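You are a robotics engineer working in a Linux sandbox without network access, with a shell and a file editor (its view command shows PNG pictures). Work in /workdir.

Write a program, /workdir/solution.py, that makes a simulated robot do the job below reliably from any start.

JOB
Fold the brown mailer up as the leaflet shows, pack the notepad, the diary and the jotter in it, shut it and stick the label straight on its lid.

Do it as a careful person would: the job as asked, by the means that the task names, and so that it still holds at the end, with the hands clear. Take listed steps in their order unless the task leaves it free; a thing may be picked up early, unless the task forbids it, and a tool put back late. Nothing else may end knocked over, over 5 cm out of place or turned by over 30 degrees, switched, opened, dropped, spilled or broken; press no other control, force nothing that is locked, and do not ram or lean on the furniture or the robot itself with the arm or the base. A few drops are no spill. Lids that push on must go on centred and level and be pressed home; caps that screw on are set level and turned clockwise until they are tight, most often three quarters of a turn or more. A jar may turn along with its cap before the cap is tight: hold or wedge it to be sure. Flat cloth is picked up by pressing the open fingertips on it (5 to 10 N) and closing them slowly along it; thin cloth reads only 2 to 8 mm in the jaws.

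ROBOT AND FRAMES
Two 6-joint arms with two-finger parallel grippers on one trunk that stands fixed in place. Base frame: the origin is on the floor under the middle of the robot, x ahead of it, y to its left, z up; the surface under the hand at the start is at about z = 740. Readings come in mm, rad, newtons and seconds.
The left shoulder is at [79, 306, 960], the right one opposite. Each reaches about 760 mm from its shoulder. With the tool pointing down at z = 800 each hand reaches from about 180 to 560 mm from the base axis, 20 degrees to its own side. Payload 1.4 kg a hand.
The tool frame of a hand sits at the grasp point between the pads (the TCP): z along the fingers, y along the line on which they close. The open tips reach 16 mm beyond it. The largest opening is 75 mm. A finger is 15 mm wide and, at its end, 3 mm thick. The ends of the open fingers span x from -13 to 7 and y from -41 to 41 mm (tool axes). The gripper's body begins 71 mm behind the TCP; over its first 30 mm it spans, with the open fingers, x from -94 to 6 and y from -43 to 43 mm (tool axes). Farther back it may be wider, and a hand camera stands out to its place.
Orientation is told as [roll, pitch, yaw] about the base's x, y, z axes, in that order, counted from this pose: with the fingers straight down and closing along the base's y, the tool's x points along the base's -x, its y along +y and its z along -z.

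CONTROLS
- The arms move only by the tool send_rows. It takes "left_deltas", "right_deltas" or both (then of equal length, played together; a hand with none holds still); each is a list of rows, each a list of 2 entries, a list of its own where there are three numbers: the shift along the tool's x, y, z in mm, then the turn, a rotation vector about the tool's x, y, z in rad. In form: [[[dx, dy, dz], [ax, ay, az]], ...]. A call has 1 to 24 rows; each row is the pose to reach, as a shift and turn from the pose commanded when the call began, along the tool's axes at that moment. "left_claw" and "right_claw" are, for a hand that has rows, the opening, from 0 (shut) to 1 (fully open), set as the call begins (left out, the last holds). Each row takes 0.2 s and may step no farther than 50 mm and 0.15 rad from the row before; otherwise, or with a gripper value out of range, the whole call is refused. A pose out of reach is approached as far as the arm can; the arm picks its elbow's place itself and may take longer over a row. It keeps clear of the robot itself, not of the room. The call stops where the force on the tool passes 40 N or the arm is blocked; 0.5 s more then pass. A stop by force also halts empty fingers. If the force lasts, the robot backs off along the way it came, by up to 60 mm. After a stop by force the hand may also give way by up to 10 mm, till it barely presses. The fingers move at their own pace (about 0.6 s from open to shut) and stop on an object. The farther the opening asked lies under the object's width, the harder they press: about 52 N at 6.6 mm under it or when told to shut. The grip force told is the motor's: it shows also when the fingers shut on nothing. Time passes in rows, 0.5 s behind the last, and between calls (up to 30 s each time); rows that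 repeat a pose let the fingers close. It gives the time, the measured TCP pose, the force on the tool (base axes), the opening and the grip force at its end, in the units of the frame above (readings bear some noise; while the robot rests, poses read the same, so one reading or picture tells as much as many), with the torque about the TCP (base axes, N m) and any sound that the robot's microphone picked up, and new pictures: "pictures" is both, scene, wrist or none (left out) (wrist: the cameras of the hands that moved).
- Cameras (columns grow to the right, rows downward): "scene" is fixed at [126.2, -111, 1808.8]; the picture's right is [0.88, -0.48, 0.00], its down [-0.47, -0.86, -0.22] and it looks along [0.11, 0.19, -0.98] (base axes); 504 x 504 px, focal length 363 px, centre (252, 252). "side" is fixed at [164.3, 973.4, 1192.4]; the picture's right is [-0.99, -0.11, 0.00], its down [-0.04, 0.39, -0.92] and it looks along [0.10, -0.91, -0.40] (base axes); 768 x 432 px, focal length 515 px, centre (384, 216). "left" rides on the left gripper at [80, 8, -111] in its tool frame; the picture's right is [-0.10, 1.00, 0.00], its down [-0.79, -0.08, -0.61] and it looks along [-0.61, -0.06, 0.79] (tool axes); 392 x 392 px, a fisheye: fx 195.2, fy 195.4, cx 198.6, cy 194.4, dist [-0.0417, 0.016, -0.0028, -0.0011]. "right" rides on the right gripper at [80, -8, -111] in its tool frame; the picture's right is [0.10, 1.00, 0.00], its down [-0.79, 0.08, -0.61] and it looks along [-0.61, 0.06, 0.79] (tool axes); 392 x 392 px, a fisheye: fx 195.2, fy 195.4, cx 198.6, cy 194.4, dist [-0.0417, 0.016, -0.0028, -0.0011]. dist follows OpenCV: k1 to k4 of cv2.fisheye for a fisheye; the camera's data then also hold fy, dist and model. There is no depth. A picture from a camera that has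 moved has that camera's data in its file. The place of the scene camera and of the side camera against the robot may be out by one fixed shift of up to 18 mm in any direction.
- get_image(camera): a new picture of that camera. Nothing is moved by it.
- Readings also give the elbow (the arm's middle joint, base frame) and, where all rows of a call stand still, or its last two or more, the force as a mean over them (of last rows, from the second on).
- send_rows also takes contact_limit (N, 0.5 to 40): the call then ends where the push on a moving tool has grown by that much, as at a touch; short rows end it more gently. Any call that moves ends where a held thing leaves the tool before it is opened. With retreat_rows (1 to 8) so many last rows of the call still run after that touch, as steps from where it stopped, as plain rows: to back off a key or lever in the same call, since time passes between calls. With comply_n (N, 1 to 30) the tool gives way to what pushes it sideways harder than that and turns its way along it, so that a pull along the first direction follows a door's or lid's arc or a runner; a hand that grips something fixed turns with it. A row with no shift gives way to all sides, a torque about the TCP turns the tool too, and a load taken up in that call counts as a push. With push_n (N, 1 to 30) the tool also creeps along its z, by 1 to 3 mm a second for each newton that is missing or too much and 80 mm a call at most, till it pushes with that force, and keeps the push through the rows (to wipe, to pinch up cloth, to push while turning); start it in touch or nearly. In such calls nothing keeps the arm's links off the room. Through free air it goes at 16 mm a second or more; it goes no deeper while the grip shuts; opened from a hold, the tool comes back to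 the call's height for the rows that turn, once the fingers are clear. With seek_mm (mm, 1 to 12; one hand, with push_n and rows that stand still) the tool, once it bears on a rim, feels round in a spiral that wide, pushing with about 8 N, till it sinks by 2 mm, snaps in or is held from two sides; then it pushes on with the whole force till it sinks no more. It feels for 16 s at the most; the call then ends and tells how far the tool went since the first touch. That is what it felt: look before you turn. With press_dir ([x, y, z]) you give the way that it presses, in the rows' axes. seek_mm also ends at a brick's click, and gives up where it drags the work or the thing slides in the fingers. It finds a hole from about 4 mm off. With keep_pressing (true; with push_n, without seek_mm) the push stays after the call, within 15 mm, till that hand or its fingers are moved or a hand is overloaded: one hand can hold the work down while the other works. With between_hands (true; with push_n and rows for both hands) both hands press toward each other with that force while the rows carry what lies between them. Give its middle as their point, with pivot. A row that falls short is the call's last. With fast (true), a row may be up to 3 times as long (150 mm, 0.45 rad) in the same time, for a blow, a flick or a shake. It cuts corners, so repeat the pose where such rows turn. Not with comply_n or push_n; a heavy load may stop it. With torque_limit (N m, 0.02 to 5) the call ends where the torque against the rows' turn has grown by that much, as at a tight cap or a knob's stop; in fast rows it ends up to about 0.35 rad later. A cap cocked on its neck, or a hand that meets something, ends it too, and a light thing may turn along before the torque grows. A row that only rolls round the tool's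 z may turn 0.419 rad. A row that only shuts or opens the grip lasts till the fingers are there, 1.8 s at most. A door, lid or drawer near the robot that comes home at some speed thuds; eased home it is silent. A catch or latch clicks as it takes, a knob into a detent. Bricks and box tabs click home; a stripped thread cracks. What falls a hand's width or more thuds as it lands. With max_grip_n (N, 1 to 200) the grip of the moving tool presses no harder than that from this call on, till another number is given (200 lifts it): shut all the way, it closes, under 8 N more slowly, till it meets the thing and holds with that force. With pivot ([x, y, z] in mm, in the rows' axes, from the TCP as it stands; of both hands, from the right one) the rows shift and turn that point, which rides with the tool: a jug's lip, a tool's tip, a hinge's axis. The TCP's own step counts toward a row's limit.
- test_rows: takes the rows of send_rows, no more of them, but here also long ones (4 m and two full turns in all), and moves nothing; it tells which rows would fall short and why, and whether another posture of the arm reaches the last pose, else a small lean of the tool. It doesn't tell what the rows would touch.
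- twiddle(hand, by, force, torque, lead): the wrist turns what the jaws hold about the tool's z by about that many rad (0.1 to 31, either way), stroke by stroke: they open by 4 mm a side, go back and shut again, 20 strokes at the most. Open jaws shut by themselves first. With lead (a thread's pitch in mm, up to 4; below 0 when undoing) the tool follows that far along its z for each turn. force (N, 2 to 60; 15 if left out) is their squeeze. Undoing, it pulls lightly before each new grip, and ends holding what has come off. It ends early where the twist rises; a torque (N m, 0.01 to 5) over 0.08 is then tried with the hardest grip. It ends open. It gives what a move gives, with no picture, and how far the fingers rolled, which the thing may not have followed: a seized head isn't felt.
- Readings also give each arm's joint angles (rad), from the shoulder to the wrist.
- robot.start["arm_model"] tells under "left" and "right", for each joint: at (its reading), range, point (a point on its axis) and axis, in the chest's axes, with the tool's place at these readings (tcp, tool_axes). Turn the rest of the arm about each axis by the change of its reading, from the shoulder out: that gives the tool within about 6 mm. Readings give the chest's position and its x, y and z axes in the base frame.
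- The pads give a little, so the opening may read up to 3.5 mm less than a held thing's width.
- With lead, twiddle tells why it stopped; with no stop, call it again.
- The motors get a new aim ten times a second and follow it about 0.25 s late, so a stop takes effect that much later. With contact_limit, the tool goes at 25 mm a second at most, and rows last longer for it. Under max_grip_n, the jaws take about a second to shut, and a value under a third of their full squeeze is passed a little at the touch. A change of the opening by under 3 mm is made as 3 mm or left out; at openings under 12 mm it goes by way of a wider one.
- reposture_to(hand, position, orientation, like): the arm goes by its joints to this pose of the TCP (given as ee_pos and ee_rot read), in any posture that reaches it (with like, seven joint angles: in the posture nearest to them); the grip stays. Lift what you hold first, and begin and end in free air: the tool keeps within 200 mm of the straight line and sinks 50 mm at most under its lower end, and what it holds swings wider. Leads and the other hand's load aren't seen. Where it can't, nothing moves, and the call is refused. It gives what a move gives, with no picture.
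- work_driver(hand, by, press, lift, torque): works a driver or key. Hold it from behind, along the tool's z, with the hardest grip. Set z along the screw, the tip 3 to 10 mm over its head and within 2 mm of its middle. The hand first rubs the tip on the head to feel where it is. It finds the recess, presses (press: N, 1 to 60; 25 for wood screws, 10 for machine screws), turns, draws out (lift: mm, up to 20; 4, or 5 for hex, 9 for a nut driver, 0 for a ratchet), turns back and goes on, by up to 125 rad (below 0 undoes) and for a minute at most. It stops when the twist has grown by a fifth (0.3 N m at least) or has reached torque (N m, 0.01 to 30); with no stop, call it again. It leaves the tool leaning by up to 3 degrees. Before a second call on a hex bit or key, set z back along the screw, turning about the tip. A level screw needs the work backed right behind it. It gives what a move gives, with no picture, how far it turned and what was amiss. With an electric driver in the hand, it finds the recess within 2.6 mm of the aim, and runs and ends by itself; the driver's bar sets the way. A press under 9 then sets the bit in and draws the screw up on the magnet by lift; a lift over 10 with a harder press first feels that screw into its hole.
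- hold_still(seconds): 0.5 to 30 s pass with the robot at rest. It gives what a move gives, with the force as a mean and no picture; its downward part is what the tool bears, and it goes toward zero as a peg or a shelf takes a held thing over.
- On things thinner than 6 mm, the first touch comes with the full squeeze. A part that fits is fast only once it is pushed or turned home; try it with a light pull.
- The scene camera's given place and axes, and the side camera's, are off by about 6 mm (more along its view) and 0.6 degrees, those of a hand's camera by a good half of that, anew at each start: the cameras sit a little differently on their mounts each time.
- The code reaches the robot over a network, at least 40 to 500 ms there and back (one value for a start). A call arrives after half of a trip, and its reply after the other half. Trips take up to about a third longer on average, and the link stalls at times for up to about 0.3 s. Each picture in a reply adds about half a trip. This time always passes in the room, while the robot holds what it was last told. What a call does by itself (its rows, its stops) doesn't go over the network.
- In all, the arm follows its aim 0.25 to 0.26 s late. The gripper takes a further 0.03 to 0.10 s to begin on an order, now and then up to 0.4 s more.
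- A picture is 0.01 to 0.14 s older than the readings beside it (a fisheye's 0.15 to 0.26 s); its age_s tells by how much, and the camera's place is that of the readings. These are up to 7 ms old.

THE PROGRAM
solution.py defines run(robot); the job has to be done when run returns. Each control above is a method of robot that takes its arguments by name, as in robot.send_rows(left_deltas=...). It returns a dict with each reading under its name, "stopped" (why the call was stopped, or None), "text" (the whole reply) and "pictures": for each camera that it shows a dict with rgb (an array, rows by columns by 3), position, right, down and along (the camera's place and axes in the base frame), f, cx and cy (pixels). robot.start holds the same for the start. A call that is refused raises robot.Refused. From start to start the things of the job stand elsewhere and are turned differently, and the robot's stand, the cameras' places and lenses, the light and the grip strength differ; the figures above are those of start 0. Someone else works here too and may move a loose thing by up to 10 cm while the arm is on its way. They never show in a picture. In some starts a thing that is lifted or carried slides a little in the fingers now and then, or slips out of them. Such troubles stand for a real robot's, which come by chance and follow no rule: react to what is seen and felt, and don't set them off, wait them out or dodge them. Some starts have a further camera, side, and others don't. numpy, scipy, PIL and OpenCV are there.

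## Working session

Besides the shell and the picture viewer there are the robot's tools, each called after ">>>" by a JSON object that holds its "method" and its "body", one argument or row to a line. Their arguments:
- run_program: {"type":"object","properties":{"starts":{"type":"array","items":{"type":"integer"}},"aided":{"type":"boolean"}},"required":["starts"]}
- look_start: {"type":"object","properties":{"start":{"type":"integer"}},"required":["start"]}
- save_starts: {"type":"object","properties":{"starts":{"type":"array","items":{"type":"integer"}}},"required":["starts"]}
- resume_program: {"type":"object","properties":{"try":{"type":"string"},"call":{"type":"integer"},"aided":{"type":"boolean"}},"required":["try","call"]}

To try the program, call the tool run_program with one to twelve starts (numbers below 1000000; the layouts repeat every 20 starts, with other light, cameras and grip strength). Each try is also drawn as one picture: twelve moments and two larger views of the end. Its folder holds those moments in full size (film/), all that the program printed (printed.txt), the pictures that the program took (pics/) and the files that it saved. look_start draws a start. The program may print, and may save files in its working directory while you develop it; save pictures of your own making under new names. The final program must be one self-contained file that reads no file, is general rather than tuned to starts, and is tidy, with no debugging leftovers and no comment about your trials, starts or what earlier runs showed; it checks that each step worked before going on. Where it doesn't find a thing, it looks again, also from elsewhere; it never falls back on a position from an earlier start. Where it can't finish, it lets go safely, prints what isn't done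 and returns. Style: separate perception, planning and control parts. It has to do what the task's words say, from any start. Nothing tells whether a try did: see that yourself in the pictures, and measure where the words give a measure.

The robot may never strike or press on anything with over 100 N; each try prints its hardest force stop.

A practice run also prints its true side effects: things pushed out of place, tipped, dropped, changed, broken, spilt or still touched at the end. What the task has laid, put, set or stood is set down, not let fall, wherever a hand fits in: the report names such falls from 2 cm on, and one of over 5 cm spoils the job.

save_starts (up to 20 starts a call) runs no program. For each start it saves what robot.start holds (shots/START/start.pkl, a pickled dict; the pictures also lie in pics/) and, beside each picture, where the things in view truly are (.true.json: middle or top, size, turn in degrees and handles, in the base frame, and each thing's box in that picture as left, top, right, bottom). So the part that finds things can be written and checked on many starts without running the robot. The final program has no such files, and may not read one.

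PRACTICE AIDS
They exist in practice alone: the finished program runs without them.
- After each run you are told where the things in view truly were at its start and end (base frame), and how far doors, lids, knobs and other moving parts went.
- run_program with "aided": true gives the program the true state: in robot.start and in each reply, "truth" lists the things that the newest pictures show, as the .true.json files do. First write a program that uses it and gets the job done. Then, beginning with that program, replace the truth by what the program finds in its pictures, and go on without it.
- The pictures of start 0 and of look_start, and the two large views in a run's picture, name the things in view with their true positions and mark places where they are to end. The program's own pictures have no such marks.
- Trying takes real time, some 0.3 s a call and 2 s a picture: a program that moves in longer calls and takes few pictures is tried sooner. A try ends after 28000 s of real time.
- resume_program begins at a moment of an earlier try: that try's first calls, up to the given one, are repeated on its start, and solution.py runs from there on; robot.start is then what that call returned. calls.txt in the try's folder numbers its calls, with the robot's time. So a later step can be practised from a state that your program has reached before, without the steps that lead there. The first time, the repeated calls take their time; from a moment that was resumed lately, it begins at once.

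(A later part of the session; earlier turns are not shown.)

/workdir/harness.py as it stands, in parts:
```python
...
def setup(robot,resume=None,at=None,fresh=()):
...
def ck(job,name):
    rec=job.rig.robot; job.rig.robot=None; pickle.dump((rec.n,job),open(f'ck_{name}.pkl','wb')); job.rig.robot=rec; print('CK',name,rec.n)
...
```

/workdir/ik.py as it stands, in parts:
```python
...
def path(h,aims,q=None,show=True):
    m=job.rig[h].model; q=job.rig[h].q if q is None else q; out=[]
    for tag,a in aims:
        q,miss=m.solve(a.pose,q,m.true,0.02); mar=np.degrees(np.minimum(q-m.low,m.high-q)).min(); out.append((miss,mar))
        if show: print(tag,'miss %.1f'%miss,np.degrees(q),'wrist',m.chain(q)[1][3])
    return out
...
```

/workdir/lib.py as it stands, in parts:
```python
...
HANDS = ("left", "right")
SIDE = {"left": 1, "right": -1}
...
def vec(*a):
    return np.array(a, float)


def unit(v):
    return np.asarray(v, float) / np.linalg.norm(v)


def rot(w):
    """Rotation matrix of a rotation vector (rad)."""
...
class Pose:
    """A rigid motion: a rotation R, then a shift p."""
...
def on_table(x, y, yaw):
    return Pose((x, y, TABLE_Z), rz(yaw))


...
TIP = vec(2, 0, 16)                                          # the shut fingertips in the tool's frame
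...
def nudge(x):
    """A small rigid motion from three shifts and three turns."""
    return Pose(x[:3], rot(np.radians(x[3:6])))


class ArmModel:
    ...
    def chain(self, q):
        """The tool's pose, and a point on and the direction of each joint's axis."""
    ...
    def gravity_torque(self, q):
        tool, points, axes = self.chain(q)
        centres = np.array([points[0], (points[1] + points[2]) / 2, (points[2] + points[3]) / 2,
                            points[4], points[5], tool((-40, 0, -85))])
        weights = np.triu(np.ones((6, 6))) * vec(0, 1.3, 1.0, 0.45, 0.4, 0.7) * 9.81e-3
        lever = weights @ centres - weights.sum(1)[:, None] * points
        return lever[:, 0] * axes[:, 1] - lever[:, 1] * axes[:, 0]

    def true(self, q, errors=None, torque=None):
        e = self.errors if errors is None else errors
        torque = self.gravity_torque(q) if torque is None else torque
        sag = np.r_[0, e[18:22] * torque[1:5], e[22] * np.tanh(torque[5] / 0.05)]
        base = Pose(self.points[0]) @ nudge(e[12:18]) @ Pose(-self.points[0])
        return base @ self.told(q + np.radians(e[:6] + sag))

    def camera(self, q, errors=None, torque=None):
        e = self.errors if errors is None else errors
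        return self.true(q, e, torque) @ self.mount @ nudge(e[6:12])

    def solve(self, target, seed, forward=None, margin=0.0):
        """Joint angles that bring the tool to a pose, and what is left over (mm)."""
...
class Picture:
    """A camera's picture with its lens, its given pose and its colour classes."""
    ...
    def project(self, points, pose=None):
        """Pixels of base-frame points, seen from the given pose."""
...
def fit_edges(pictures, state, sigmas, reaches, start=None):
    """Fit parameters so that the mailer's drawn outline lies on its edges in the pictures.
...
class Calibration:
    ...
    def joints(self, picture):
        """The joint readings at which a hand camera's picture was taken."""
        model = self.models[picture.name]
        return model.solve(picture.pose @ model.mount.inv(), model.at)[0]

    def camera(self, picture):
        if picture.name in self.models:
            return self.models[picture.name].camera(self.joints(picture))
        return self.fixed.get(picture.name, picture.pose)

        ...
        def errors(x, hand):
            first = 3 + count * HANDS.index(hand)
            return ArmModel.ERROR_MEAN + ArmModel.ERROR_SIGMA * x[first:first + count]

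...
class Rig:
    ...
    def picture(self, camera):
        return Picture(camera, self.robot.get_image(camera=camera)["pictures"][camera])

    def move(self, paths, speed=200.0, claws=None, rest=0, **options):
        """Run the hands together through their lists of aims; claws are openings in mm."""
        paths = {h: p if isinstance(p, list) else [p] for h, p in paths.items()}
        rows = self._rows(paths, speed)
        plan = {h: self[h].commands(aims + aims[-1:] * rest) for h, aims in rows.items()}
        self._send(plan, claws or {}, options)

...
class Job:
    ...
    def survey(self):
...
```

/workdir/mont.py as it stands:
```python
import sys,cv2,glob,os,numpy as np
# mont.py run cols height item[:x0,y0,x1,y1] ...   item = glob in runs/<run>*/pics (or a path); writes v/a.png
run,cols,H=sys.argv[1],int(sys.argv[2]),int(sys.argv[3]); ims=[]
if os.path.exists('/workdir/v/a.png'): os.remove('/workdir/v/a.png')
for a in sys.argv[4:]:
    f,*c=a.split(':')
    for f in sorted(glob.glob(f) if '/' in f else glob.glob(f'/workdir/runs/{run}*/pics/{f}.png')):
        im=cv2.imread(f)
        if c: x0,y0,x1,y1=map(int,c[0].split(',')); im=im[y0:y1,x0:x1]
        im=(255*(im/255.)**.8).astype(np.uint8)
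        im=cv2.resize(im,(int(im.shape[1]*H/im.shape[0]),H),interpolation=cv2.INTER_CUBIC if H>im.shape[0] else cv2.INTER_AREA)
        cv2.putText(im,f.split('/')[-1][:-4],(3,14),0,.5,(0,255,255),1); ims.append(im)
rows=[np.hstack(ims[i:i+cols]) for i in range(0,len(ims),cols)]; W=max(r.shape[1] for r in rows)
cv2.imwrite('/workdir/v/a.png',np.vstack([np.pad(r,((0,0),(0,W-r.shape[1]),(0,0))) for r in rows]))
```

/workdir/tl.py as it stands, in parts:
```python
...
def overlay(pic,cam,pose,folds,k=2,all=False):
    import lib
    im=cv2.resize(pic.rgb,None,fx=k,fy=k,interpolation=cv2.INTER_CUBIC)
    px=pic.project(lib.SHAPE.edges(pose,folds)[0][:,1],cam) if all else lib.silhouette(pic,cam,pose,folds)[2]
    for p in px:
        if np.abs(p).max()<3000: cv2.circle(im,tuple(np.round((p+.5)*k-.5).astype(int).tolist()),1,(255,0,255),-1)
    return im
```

>>> {"method": "resume_program", "body": {
  "try": "runs/086_start15",
  "call": 212,
  "aided": true
}}

```text
start 15: the program ran to its end; ended at 405 s after 55 calls; force stops 0; side effects: order box flap is still touched; picture: runs/101_start15/film.png
truly, at the start (base frame, mm): brown mailer middle [322.0, -11.0, 741.0], turned -82.0 degrees; notepad middle [342.0, 322.0, 748.0], turned -13.0 degrees; brown mailer inside top [326.0, -10.0, 743.0], turned -82.0 degrees; diary middle [472.0, 390.0, 748.0], turned 6.0 degrees; jotter middle [472.0, 270.0, 748.0], turned -127.0 degrees; label middle [506.0, -268.0, 815.0], turned -88.0 degrees; brown mailer front wall middle [235.0, -23.0, 741.0], turned to 0.0 degrees (shut 90.0, open 0.0); brown mailer left inner wall middle [295.0, 189.0, 741.0], turned to 0.0 degrees (shut 90.0, open 0.0); brown mailer right front ear middle [254.0,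 -153.0, 741.0], turned to -0.0 degrees (shut 90.0, open 0.0); brown mailer right outer wall middle [341.0, -147.0, 741.0], turned to 0.0 degrees (shut 90.0, open 0.0); brown mailer left wall top middle [299.0, 157.0, 741.0], turned to 0.0 degrees (shut 90.0, open 0.0); brown mailer left back ear middle [390.0, 131.0, 741.0], turned to 0.0 degrees (shut 90.0, open 0.0); brown mailer left front ear middle [219.0, 107.0, 741.0], turned to -0.0 degrees (shut 90.0, open 0.0); brown mailer back wall middle [410.0, 1.0, 741.0], turned to -0.0 degrees (shut 90.0, open 0.0); brown mailer left outer wall middle [304.0, 125.0, 741.0], turned to 0.0 degrees (shut 90.0, open 0.0); brown mailer right wall top middle [345.0, -179.0, 741.0], turned to 0.0 degrees (shut 90.0, open 0.0)
truly, at the end (base frame, mm): brown mailer middle [316.0, -186.0, 741.0], turned -90.0 degrees; notepad middle [319.0, -196.0, 751.0], turned -92.0 degrees; brown mailer inside top [320.0, -186.0, 743.0], turned -90.0 degrees; diary middle [322.0, -190.0, 767.0], turned -93.0 degrees; jotter middle [398.0, -6.0, 748.0], turned -90.0 degrees; label middle [506.0, -268.0, 815.0], turned -88.0 degrees; brown mailer tuck flap middle [376.0, -186.0, 940.0], turned to -1.0 degrees (shut 90.0, open 0.0); brown mailer lid middle [375.0, -186.0, 857.0], turned to 0.4 degrees (shut 90.0, open 0.0); brown mailer right lid wing middle [375.0, -304.0, 858.0], turned to 0.5 degrees (shut 90.0, open 0.0); brown mailer right wall top middle [316.0, -291.0, 800.0], turned to 83.1 degrees (shut 90.0, open 0.0); brown mailer left lid wing middle [373.0, -68.0, 858.0], turned to 5.9 degrees (shut 90.0, open 0.0); brown mailer back wall middle [375.0, -186.0, 771.0], turned to 89.7 degrees (shut 90.0, open 0.0); brown mailer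 right inner wall middle [316.0, -288.0, 772.0], turned to 96.2 degrees (shut 90.0, open 0.0); brown mailer right outer wall middle [316.0, -295.0, 771.0], turned to 89.6 degrees (shut 90.0, open 0.0); brown mailer front wall middle [257.0, -186.0, 770.0], turned to 89.4 degrees (shut 90.0, open 0.0); brown mailer left wall top middle [316.0, -81.0, 800.0], turned to 81.5 degrees (shut 90.0, open 0.0)
truly, parts that move: brown mailer front wall turns from 90 (shut) to 0 (open) degrees: 0 at the start, 0 to 89.4 on the way, 89.4 at the end; brown mailer left inner wall turns from 90 (shut) to 0 (open) degrees: 0 at the start, 0 to 97.7 on the way, 97.7 at the end; brown mailer right front ear turns from 90 (shut) to 0 (open) degrees: -0 at the start, -0 to 89.5 on the way, 89.5 at the end; brown mailer right outer wall turns from 90 (shut) to 0 (open) degrees: 0 at the start, 0 to 89.6 on the way, 89.6 at the end; brown mailer left wall top turns from 90 (shut) to 0 (open) degrees: 0 at the start, 0 to 81.5 on the way, 81.5 at the end; brown mailer left back ear turns from 90 (shut) to 0 (open) degrees: 0 at the start, 0 to 89.5 on the way, 89.5 at the end; brown mailer left front ear turns from 90 (shut) to 0 (open) degrees: -0 at the start, -0 to 89.5 on the way, 89.5 at the end; brown mailer back wall turns from 90 (shut) to 0 (open) degrees: -0 at the start, -0 to 90.6 on the way, 89.7 at the end
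```

```bash
cd /workdir; ./lg 101; python3 mont.py 101 6 250 'p*[nt][0-2]_side:200,60,520,390' 'p*[nt][0-2]_left:40,20,360,350'
```

```text
resumed at 212 off 0.2
  TRUE[214] loc [365.2   0.2   0.5] ypr [-0.5 -0.1 -0. ] back=89 front=89 Lw=11 lid=1 | ~Lbe=90
 [214]  l [ 33.8 201.1 167.9] e[-0.8  2.  -2.1] r1 F[-2.9 -0.7 -1.2] w30 | r [ -36.5 -103.8   93.2] e[0.5 0.9 0.6] r0 F[ 2.8  1.  -2. ] w30
 [217] look l [ -0.4 299.9 198.1] e[-0.4 -0.1 -1.9] r0 F[-5.4  0.5 -3. ] w30
     [('notepad', [-33.0, 332.0, 8.0], 83, 0), ('diary', [103.0, 391.0, 8.0], -83, 0), ('jotter', [145.0, 287.0, 8.0], -28, 0)]
 [221] grip0 l [-36.7 333.8   0.7] e[-3.4  1.3 -3.3] r1 F[ 1.  -1.1  0.6] w55
     [('notepad', [-33.0, 332.0, 8.0], 83, 0), ('diary', [103.0, 391.0, 8.0], -83, 0), ('jotter', [145.0, 287.0, 8.0], -28, 0)]
 [224] over0 l [-9.   0.8 78.1] e[-2.6  0.8 -1.9] r1 F[-3.3  4.7 -0.7] w55
     [('notepad', [-17.0, -10.0, 84.0], 0, 7), ('diary', [103.0, 391.0, 8.0], -83, 0), ('jotter', [145.0, 287.0, 8.0], -28, 0)]
 [228] down0 l [ 3.8 -0.4  9.3] e[-0.2 -0.4  1.3] r0 F[ 1.4 -0.5  5. ] w55
     [('notepad', [-6.0, -12.0, 15.0], 0, 8), ('diary', [103.0, 391.0, 8.0], -83, 0), ('jotter', [145.0, 287.0, 8.0], -28, 0)]
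 [233] out0 l [-11.2 169.4 110. ] e[-0.5 -0.6 -0. ] r0 F[ 3.6 -3.   0.8] w63
     [('notepad', [-7.0, -12.0, 11.0], 0, 0), ('diary', [103.0, 391.0, 8.0], -83, 0), ('jotter', [145.0, 287.0, 8.0], -28, 0)]
 [237] grip1 l [102.1 390.9   3.3] e[-1.1  0.2 -0.7] r0 F[-1.  -1.7  4.2] w55
     [('notepad', [-7.0, -12.0, 11.0], 0, 0), ('diary', [103.0, 391.0, 8.0], -83, 0), ('jotter', [145.0, 287.0, 8.0], -28, 0)]
 [240] over1 l [-8.4  0.9 76.3] e[-2.   0.9 -3.7] r1 F[-3.4  5.  -1.9] w55
     [('notepad', [-7.0, -12.0, 11.0], 0, 0), ('diary', [-15.0, -7.0, 80.0], 1, 7), ('jotter', [145.0, 287.0, 8.0], -28, 0)]
 [244] down1 l [ 2.1  2.3 26.2] e[-1.9  2.3  2.2] r0 F[ 0.5 -0.4  7.9] w55
     [('notepad', [-7.0, -12.0, 11.0], 0, 0), ('diary', [-6.0, -7.0, 30.0], 1, 8), ('jotter', [145.0, 287.0, 8.0], -28, 0)]
 [249] out1 l [-10.8 169.6 109.9] e[-0.2 -0.4 -0.1] r0 F[ 4.2 -2.  -0.8] w63
     [('notepad', [-7.0, -12.0, 11.0], 0, 0), ('diary', [-4.0, -7.0, 27.0], -1, 0), ('jotter', [145.0, 287.0, 8.0], -28, 0)]
 [253] grip2 l [144.6 287.9   1. ] e[-0.5  0.8 -3. ] r0 F[-0.8 -0.5  2.1] w55
     [('notepad', [-7.0, -12.0, 11.0], 0, 0), ('diary', [-4.0, -7.0, 27.0], -1, 0), ('jotter', [140.0, 290.0, 8.0], -28, 0)]
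 [256] over2 l [-4.2 11.4 87.1] e[ 2.2 11.4  7.1] r3 F[-2.6  7.4  0.7] w55
     [('notepad', [-45.0, -184.0, 11.0], -1, 0), ('diary', [-42.0, -178.0, 27.0], -2, 0), ('jotter', [-12.0, 13.0, 91.0], 2, 9)]
 [260] down2 l [35.9 -9.7 73.5] e[31.9 -9.7 33.5] r8 F[-1.5  7.  11.3] w55
     [('notepad', [-41.0, -195.0, 19.0], -1, 8), ('diary', [-35.0, -189.0, 34.0], -2, 8), ('jotter', [30.0, -5.0, 78.0], 2, 16)]
 [265] out2 l [-10.4 170.2 108.7] e[ 0.2  0.2 -1.3] r0 F[ 5.  -4.3 -0.4] w63
     [('notepad', [-44.0, -197.0, 11.0], -1, 0), ('diary', [-41.0, -191.0, 27.0], -2, 0), ('jotter', [33.0, -6.0, 8.0], 1, 0)]
  TRUE[267] loc [ 316.1 -186.2    0.5] ypr [ 0. -0. -0.] back=90 front=89 Lw=6 tuck=-1 | ~Lbe=90
CK packed 267
```

View /workdir/v/a.png

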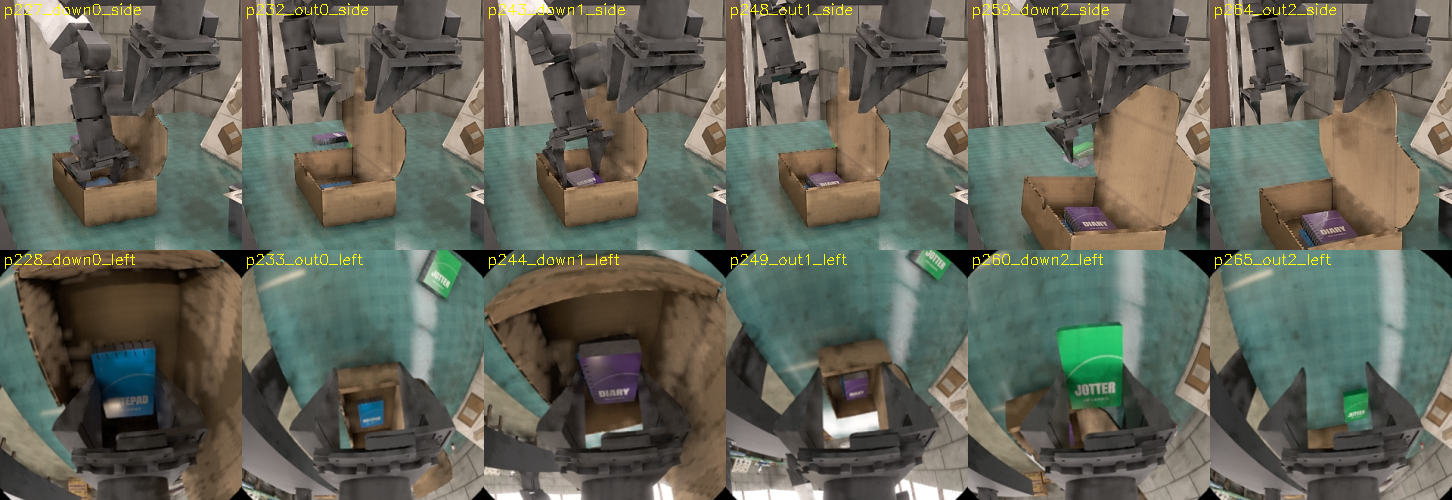

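```bash
cd /workdir
cat > t33.py <<'E'
import pickle,glob
from lib import *
np.set_printoptions(precision=2,suppress=True,linewidth=200)
n,job=pickle.load(open(glob.glob('runs/101*/ck_packed.pkl')[0],'rb'))
for h in HANDS: print(h,job.rig[h].model.errors)
ims=[]
for f,h,w in (('runs/101*/pics/p233_left.pkl','left',63),('runs/101*/pics/p217_left.pkl','left',30),('runs/100*/pics/p324_left.pkl','left',0),('runs/098*/pics/p285_right.pkl','right',75),('runs/099*/pics/p287_right.pkl','right',40),('runs/099*/pics/p296_right.pkl','right',0)):
    d=pickle.load(open(glob.glob(f)[0],'rb')); p=Picture(h,d['pic']); m=job.rig[h].model
    k=4; im=cv2.resize(p.rgb,None,fx=k,fy=k,interpolation=cv2.INTER_CUBIC); im=(255*(im/255.)**.6).astype(np.uint8)
    for cam,col in ((m.mount,(255,0,0)),(m.mount@nudge(m.errors[6:12]),(255,255,0))):
        for s in (1,-1):
            for x,z in ((5,16),(-9,16),(5,0),(5,-20),(5,-40),(5,-60),(5,-71),(-20,0),(-40,-20)):
                q=p.project(vec(x,s*w/2,z),cam); cv2.circle(im,tuple(np.round((q+.5)*k-.5).astype(int).tolist()),2,col,-1)
    ims.append(im[150*k:300*k,120*k:280*k])
cv2.imwrite('v/a.png',np.vstack([np.hstack(ims[:3]),np.hstack(ims[3:])])[...,::-1])
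E
python3 t33.py
```

```text
left [ 0.18 -0.17  0.8  -2.12  1.05 -0.24 -5.32  0.16 -1.03  0.06  0.16  0.41  2.23 -1.14 -1.01 -0.18 -1.19 -0.02  0.04  0.05  0.34  0.26  0.57]
right [-0.26 -0.49  0.95 -4.31 -1.51 -0.22 -3.62  0.21 -4.27 -0.3  -0.2   0.   -4.63  0.52 -1.35 -0.07 -1.24 -0.03  0.06  0.05  0.31  0.29  0.65]
```

View /workdir/v/a.png

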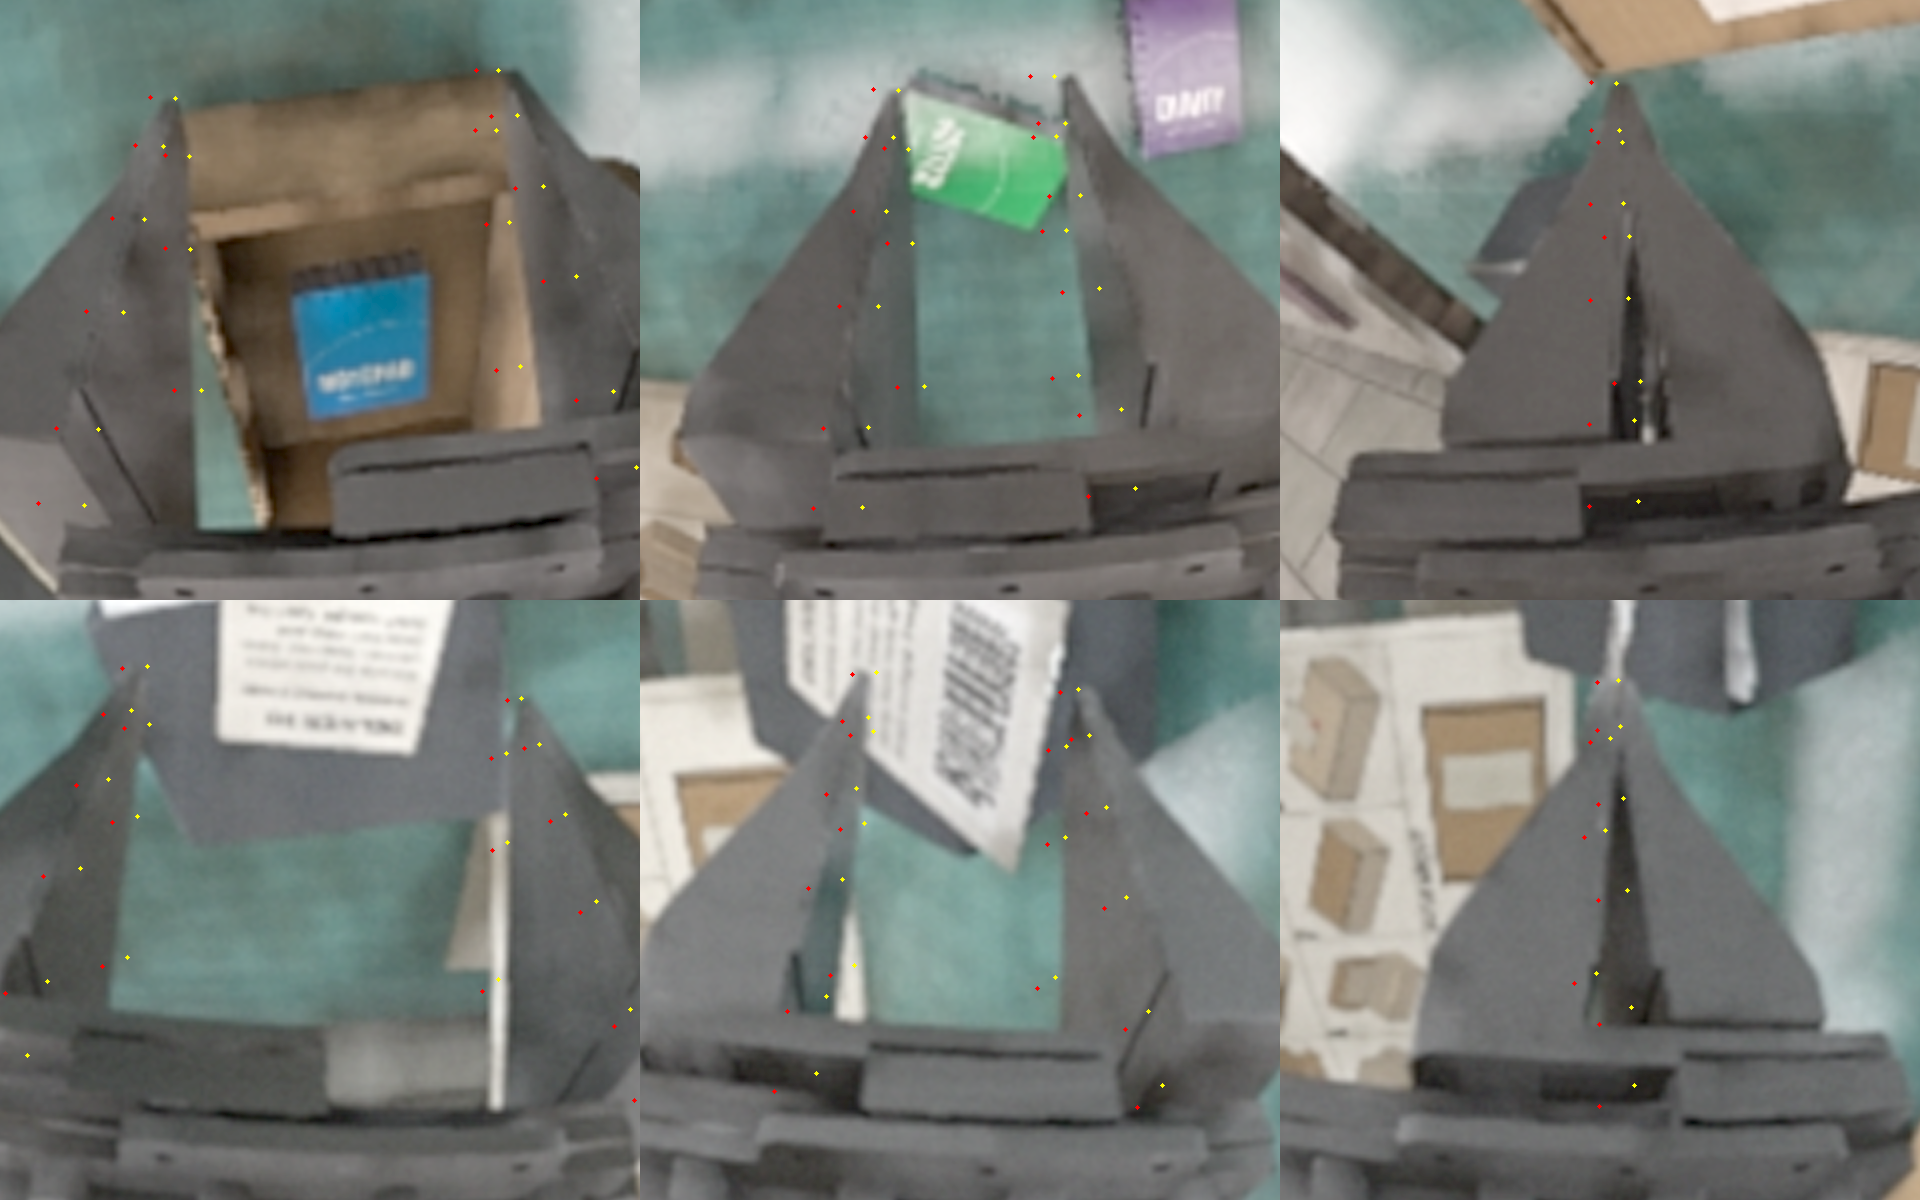

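```bash
cd /workdir; cat > t34.py <<'E'
import pickle,glob,sys
from harness import *
from tl import overlay
np.set_printoptions(precision=1,suppress=True,linewidth=200)
n,job=pickle.load(open(glob.glob('runs/101*/ck_packed.pkl')[0],'rb'))
F=dict(job.folds); B=on_table(365.2,.2,-.5); ims=[]
for f in sorted(glob.glob('runs/101*/pics/p*_left.pkl'))[:10]:
    d=pickle.load(open(f,'rb')); p=Picture('left',d['pic']); m=job.rig['left'].model
    q=job.calibration.joints(p); cam=m.camera(q); tip=m.true(q)(TIP)
    def state(x): return [Pose(tip+x[:3],rot(np.radians(x[3:])))@Pose(-tip)@cam],B,dict(F,**{'left wing':11})
    x,cov,mt,dr=fit_edges([p],state,[6]*3+[2]*3,[12,8,5,3,2,2])
    print(f[-13:],np.degrees(q),'tq',m.gravity_torque(q)[3:].round(2).tolist(),x,np.sqrt(np.diag(cov)),mt,dr)
    ims.append(overlay(p,cam,B,F,1 if 0 else 2)[40:560,100:700])
cv2.imwrite('v/a.png',np.vstack([np.hstack(ims[2:5]),np.hstack(ims[6:9])])[...,::-1])
E
python3 t34.py; cat t2.py | head -70
```

```text
p217_left.pkl [-0.1 19.2 88.4 74.8 89.3 -0.4] tq [0.07, 0.01, -0.0] [-4.9 -3.8  0.5 -0.1  0.1 -0.6] [0.8 0.6 1.1 0.2 0.2 0.1] 289 358
p221_left.pkl [ -5.5  31.1 122.5  29.2  89.5 -13.1] tq [0.06, -0.0, -0.0] [-3.2 -2.4 -1.2 -0.5  0.6 -1.2] [2.5 1.2 3.5 0.9 0.5 0.6] 110 126
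p224_left.pkl [ 51.   41.3  82.5  53.2  93.7 -39.6] tq [0.25, -0.06, 0.0] [-8.7 -0.4 -1.2 -0.2  0.5 -0. ] [0.4 0.2 0.4 0.2 0.5 0.2] 99 180
p228_left.pkl [ 50.1  49.5  85.   41.8  94.2 -40.3] tq [0.27, -0.07, 0.0] [-0.  -1.1 -0.4  0.  -0.   0. ] [6.  2.1 5.7 2.  2.  2. ] 1 129
p233_left.pkl [ 32.   15.  115.2  45.   92.9 -58.1] tq [0.31, -0.06, 0.0] [-9.4 -1.7  2.7  0.6 -0.1  1.8] [1.7 1.5 3.2 1.1 0.7 0.4] 84 344
p237_left.pkl [-13.2  39.4 106.1  16.6  86.8  -6.3] tq [0.7, 0.03, -0.0] [0. 0. 0. 0. 0. 0.] [6. 6. 6. 2. 2. 2.] 0 0
p240_left.pkl [ 45.   28.6 104.3  29.7  79.4 -44.8] tq [0.69, 0.1, 0.0] [-2.6 -0.5  0.   1.1 -0.5  1.6] [1.3 0.4 3.  0.4 1.5 0.2] 69 201
p244_left.pkl [ 43.9  35.6 106.3  20.6  79.  -45.9] tq [0.69, 0.11, 0.0] [-2.6 -0.3  0.8  0.7  0.1  1.4] [0.5 0.1 0.5 0.3 0.4 0.2] 86 200
p249_left.pkl [ 21.2   7.2 124.4  35.8  73.  -68.4] tq [0.55, 0.17, 0.0] [-5.4 -4.1 -4.7 -0.3  1.   0.5] [1.1 1.2 1.2 0.7 0.4 0.4] 120 366
p253_left.pkl [   6.1   50.6   85.2   46.3   89.  -112.4] tq [0.12, -0.01, -0.0] [-0.7  0.3 -0.5  0.3 -0.2 -0.5] [5.6 6.  5.5 0.9 1.9 0.8] 14 278
from tl import *
from lib import *
import dev,sys
from scipy.optimize import least_squares
s=4; D=pickle.load(open('runs/008_start4/cal.pkl','rb'))['data']; st0=start(s); M=mpose(truth(s))
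for h in HANDS:
    K=dev.Kin(st0,h); rows=[]; fkerr=[]
    for d in D:
        if d['h']!=h: continue
        pic=Picture(h,d['pic']); q=np.array(d['read'][h+'_joint angles'])[[0,1,3,4,5,6]]
        st=lambda x:([Pose(pic.pose.p+x[:3],rot(np.radians(x[3:]))@pic.pose.R)],M,{})
        x,C,n,dr=fit_edges([pic],st,[15]*3+[4]*3,[24,16,10,6,3,2,2])
        tool=Pose(*dev.pose(d['read'],h)); mount=tool.inv()@pic.pose; cam=st(x)[0][0]
        p,R=K.fk(q); fkerr.append(np.r_[p-tool.p,np.degrees(rotvec(R@tool.R.T))])
        if n>110 and n>.45*dr: rows.append((q,tool,mount,cam,C,n))
    print(h,len(rows),'fk-read',np.abs(fkerr).max(0).round(2),'mount',rows[0][2].p.round(1),rows[5][2].p.round(1))
    E=np.array([np.r_[(r[3]@r[2].inv()).p-r[1].p,np.degrees(rotvec(r[3].R@r[2].R.T@r[1].R.T))] for r in rows]); print(' raw tcp err mean',E.mean(0).round(1),'sd',E.std(0).round(1))
    def tau(q):
        p,R,pts,axs=K.fk(q,True)
        ms=[((pts[1]+pts[2])/2,1.3,2),((pts[2]+pts[3])/2,1.0,3),(pts[4],.45,4),(pts[5],.4,5),(p+R@[-40,0,-85],.7,6)]
        return np.array([sum(m*np.cross(c-pts[i],[0,0,-9.81e-3])@axs[i] for c,m,k in ms if k>i) for i in range(6)])
    T=[tau(r[0]) for r in rows]
    def res(x,mode,raw=False):
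        out=[]
        for (q,tool,mount,cam,C,n),t in zip(rows,T):
            dq=np.radians(x[:6]+(x[12:18]*t if 'g' in mode else 0)+(x[18:24]*np.tanh(t/.05) if 'b' in mode else 0))
            A=Pose(*K.fk(q+dq)); B=Pose(*K.fk(q)); tr=A@B.inv()@tool
            if 'B' in mode: tr=Pose(x[24:27],np.eye(3))@Pose(K.pt[0],rot(np.radians(x[27:30])))@Pose(-K.pt[0])@tr
            c=tr@mount@Pose(x[6:9],rot(np.radians(x[9:12])))
            e=np.r_[c.p-cam.p,np.degrees(rotvec(c.R@cam.R.T))]
            out.append(np.r_[(c@mount.inv()).p-(cam@mount.inv()).p,e[3:]] if raw else np.linalg.solve(np.linalg.cholesky(C+np.diag([.1]*3+[.003]*3)),e))
        return np.array(out) if raw else np.r_[np.concatenate(out),x/np.r_[[3]*6,[3]*3,[.4]*3,[1]*6,[1]*6,[5]*3,[1]*3]]
    for mode in ('','g','gb','gB','gbB'):
        o=least_squares(res,np.zeros(30),args=(mode,),loss='soft_l1'); e=res(o.x,mode,True)
        print(' ',mode,round(o.cost),'rms',(1.48*np.median(np.abs(e),0)).round(2).tolist(),'\n     off',o.x[:6].round(1).tolist(),'mount',o.x[6:12].round(1).tolist(),'g',o.x[12:18].round(2).tolist() if 'g' in mode else '',o.x[18:24].round(2).tolist() if 'b' in mode else '',o.x[24:].round(1).tolist() if 'B' in mode else '')
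```

View /workdir/v/a.png

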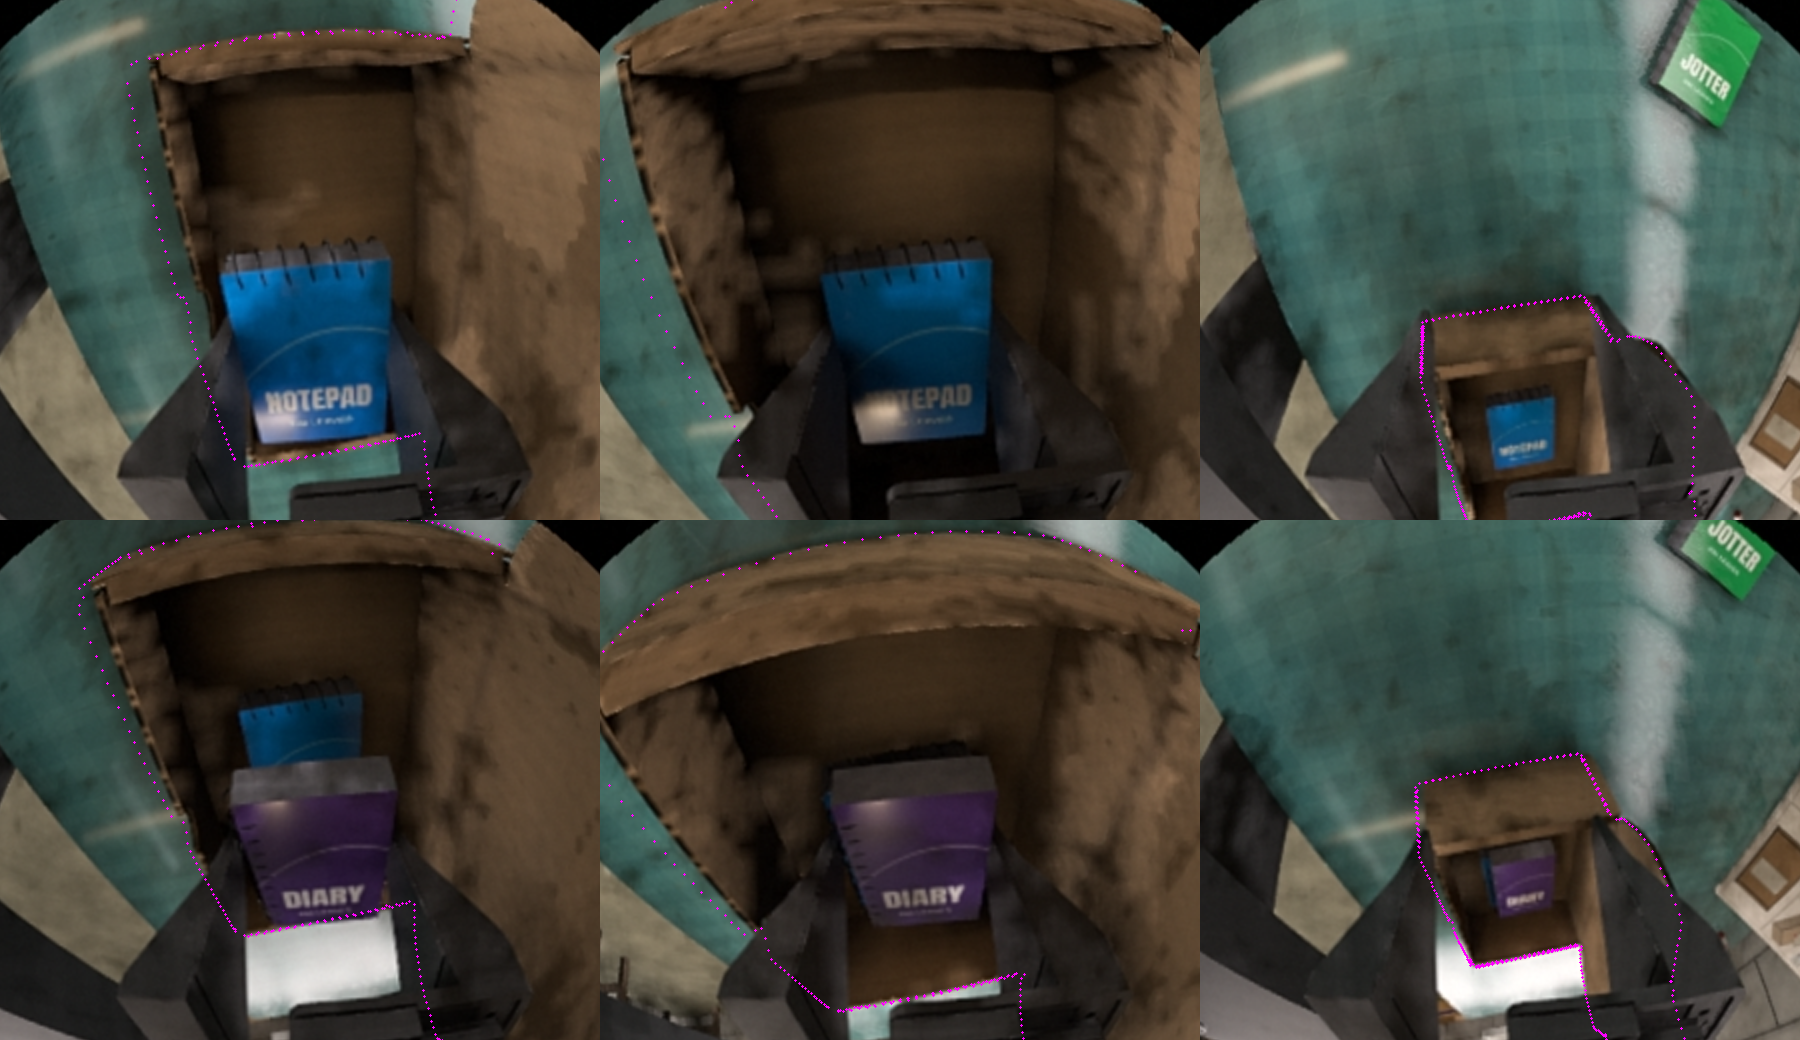

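```bash
cd /workdir; cat > solution.py <<'E'
import sys
sys.path.insert(0,'/workdir')
from harness import *
@guard
def run(robot):
    job,rec=setup(robot); rig=job.rig; A=job.aim
    job.survey(); ck(job,'survey'); rng=np.random.default_rng(int(abs(job.box.p[1])))
    job.box=on_table(380,0.7*job.box.p[1]+20,0); data=[]
    for i in range(60):
        aims={}
        for h in HANDS:
            for k in range(200):
                turn=(rng.uniform(-100,60),rng.choice([0,0,5,10,20,30,45]),rng.choice([0,0,5,15,25,40,55,68]))
                p=(rng.uniform(-50,150),rng.uniform(110,170),rng.uniform(40,130)+(60 if h=='right' else 0))
                a=A(h,p,turn); m=rig[h].model; q,miss=m.solve(a.pose,rig[h].q,m.true,.1)
                cam=m.camera(q); d=unit(job.box.p+(50,0,0)-cam.p)
                if miss<1 and cam.p[0]>215 and d@cam.R[:,2]>.72 and d@cam.R[:,1]<.35 and cam.p[1]*SIDE[h]>job.box.p[1]*SIDE[h]+70 and m.chain(q)[1][4][0]>190: break
            aims[h]=a
        try: rig.move(aims,rest=1,claws=dict.fromkeys(HANDS,0))
        except Exception as e: print(e); continue
        for h in HANDS:
            r=robot.get_image(camera=h); data.append(dict(h=h,pic=r['pictures'][h],slack=rig[h].slack.copy(),q=rig[h].q.copy(),joints=rec.last[f'{h}_joint angles'],cmd=rig[h].model.solve(rig[h].command,rig[h].q)[0]))
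    pickle.dump(data,open('data.pkl','wb'))
E
```

```text
(no output)
```

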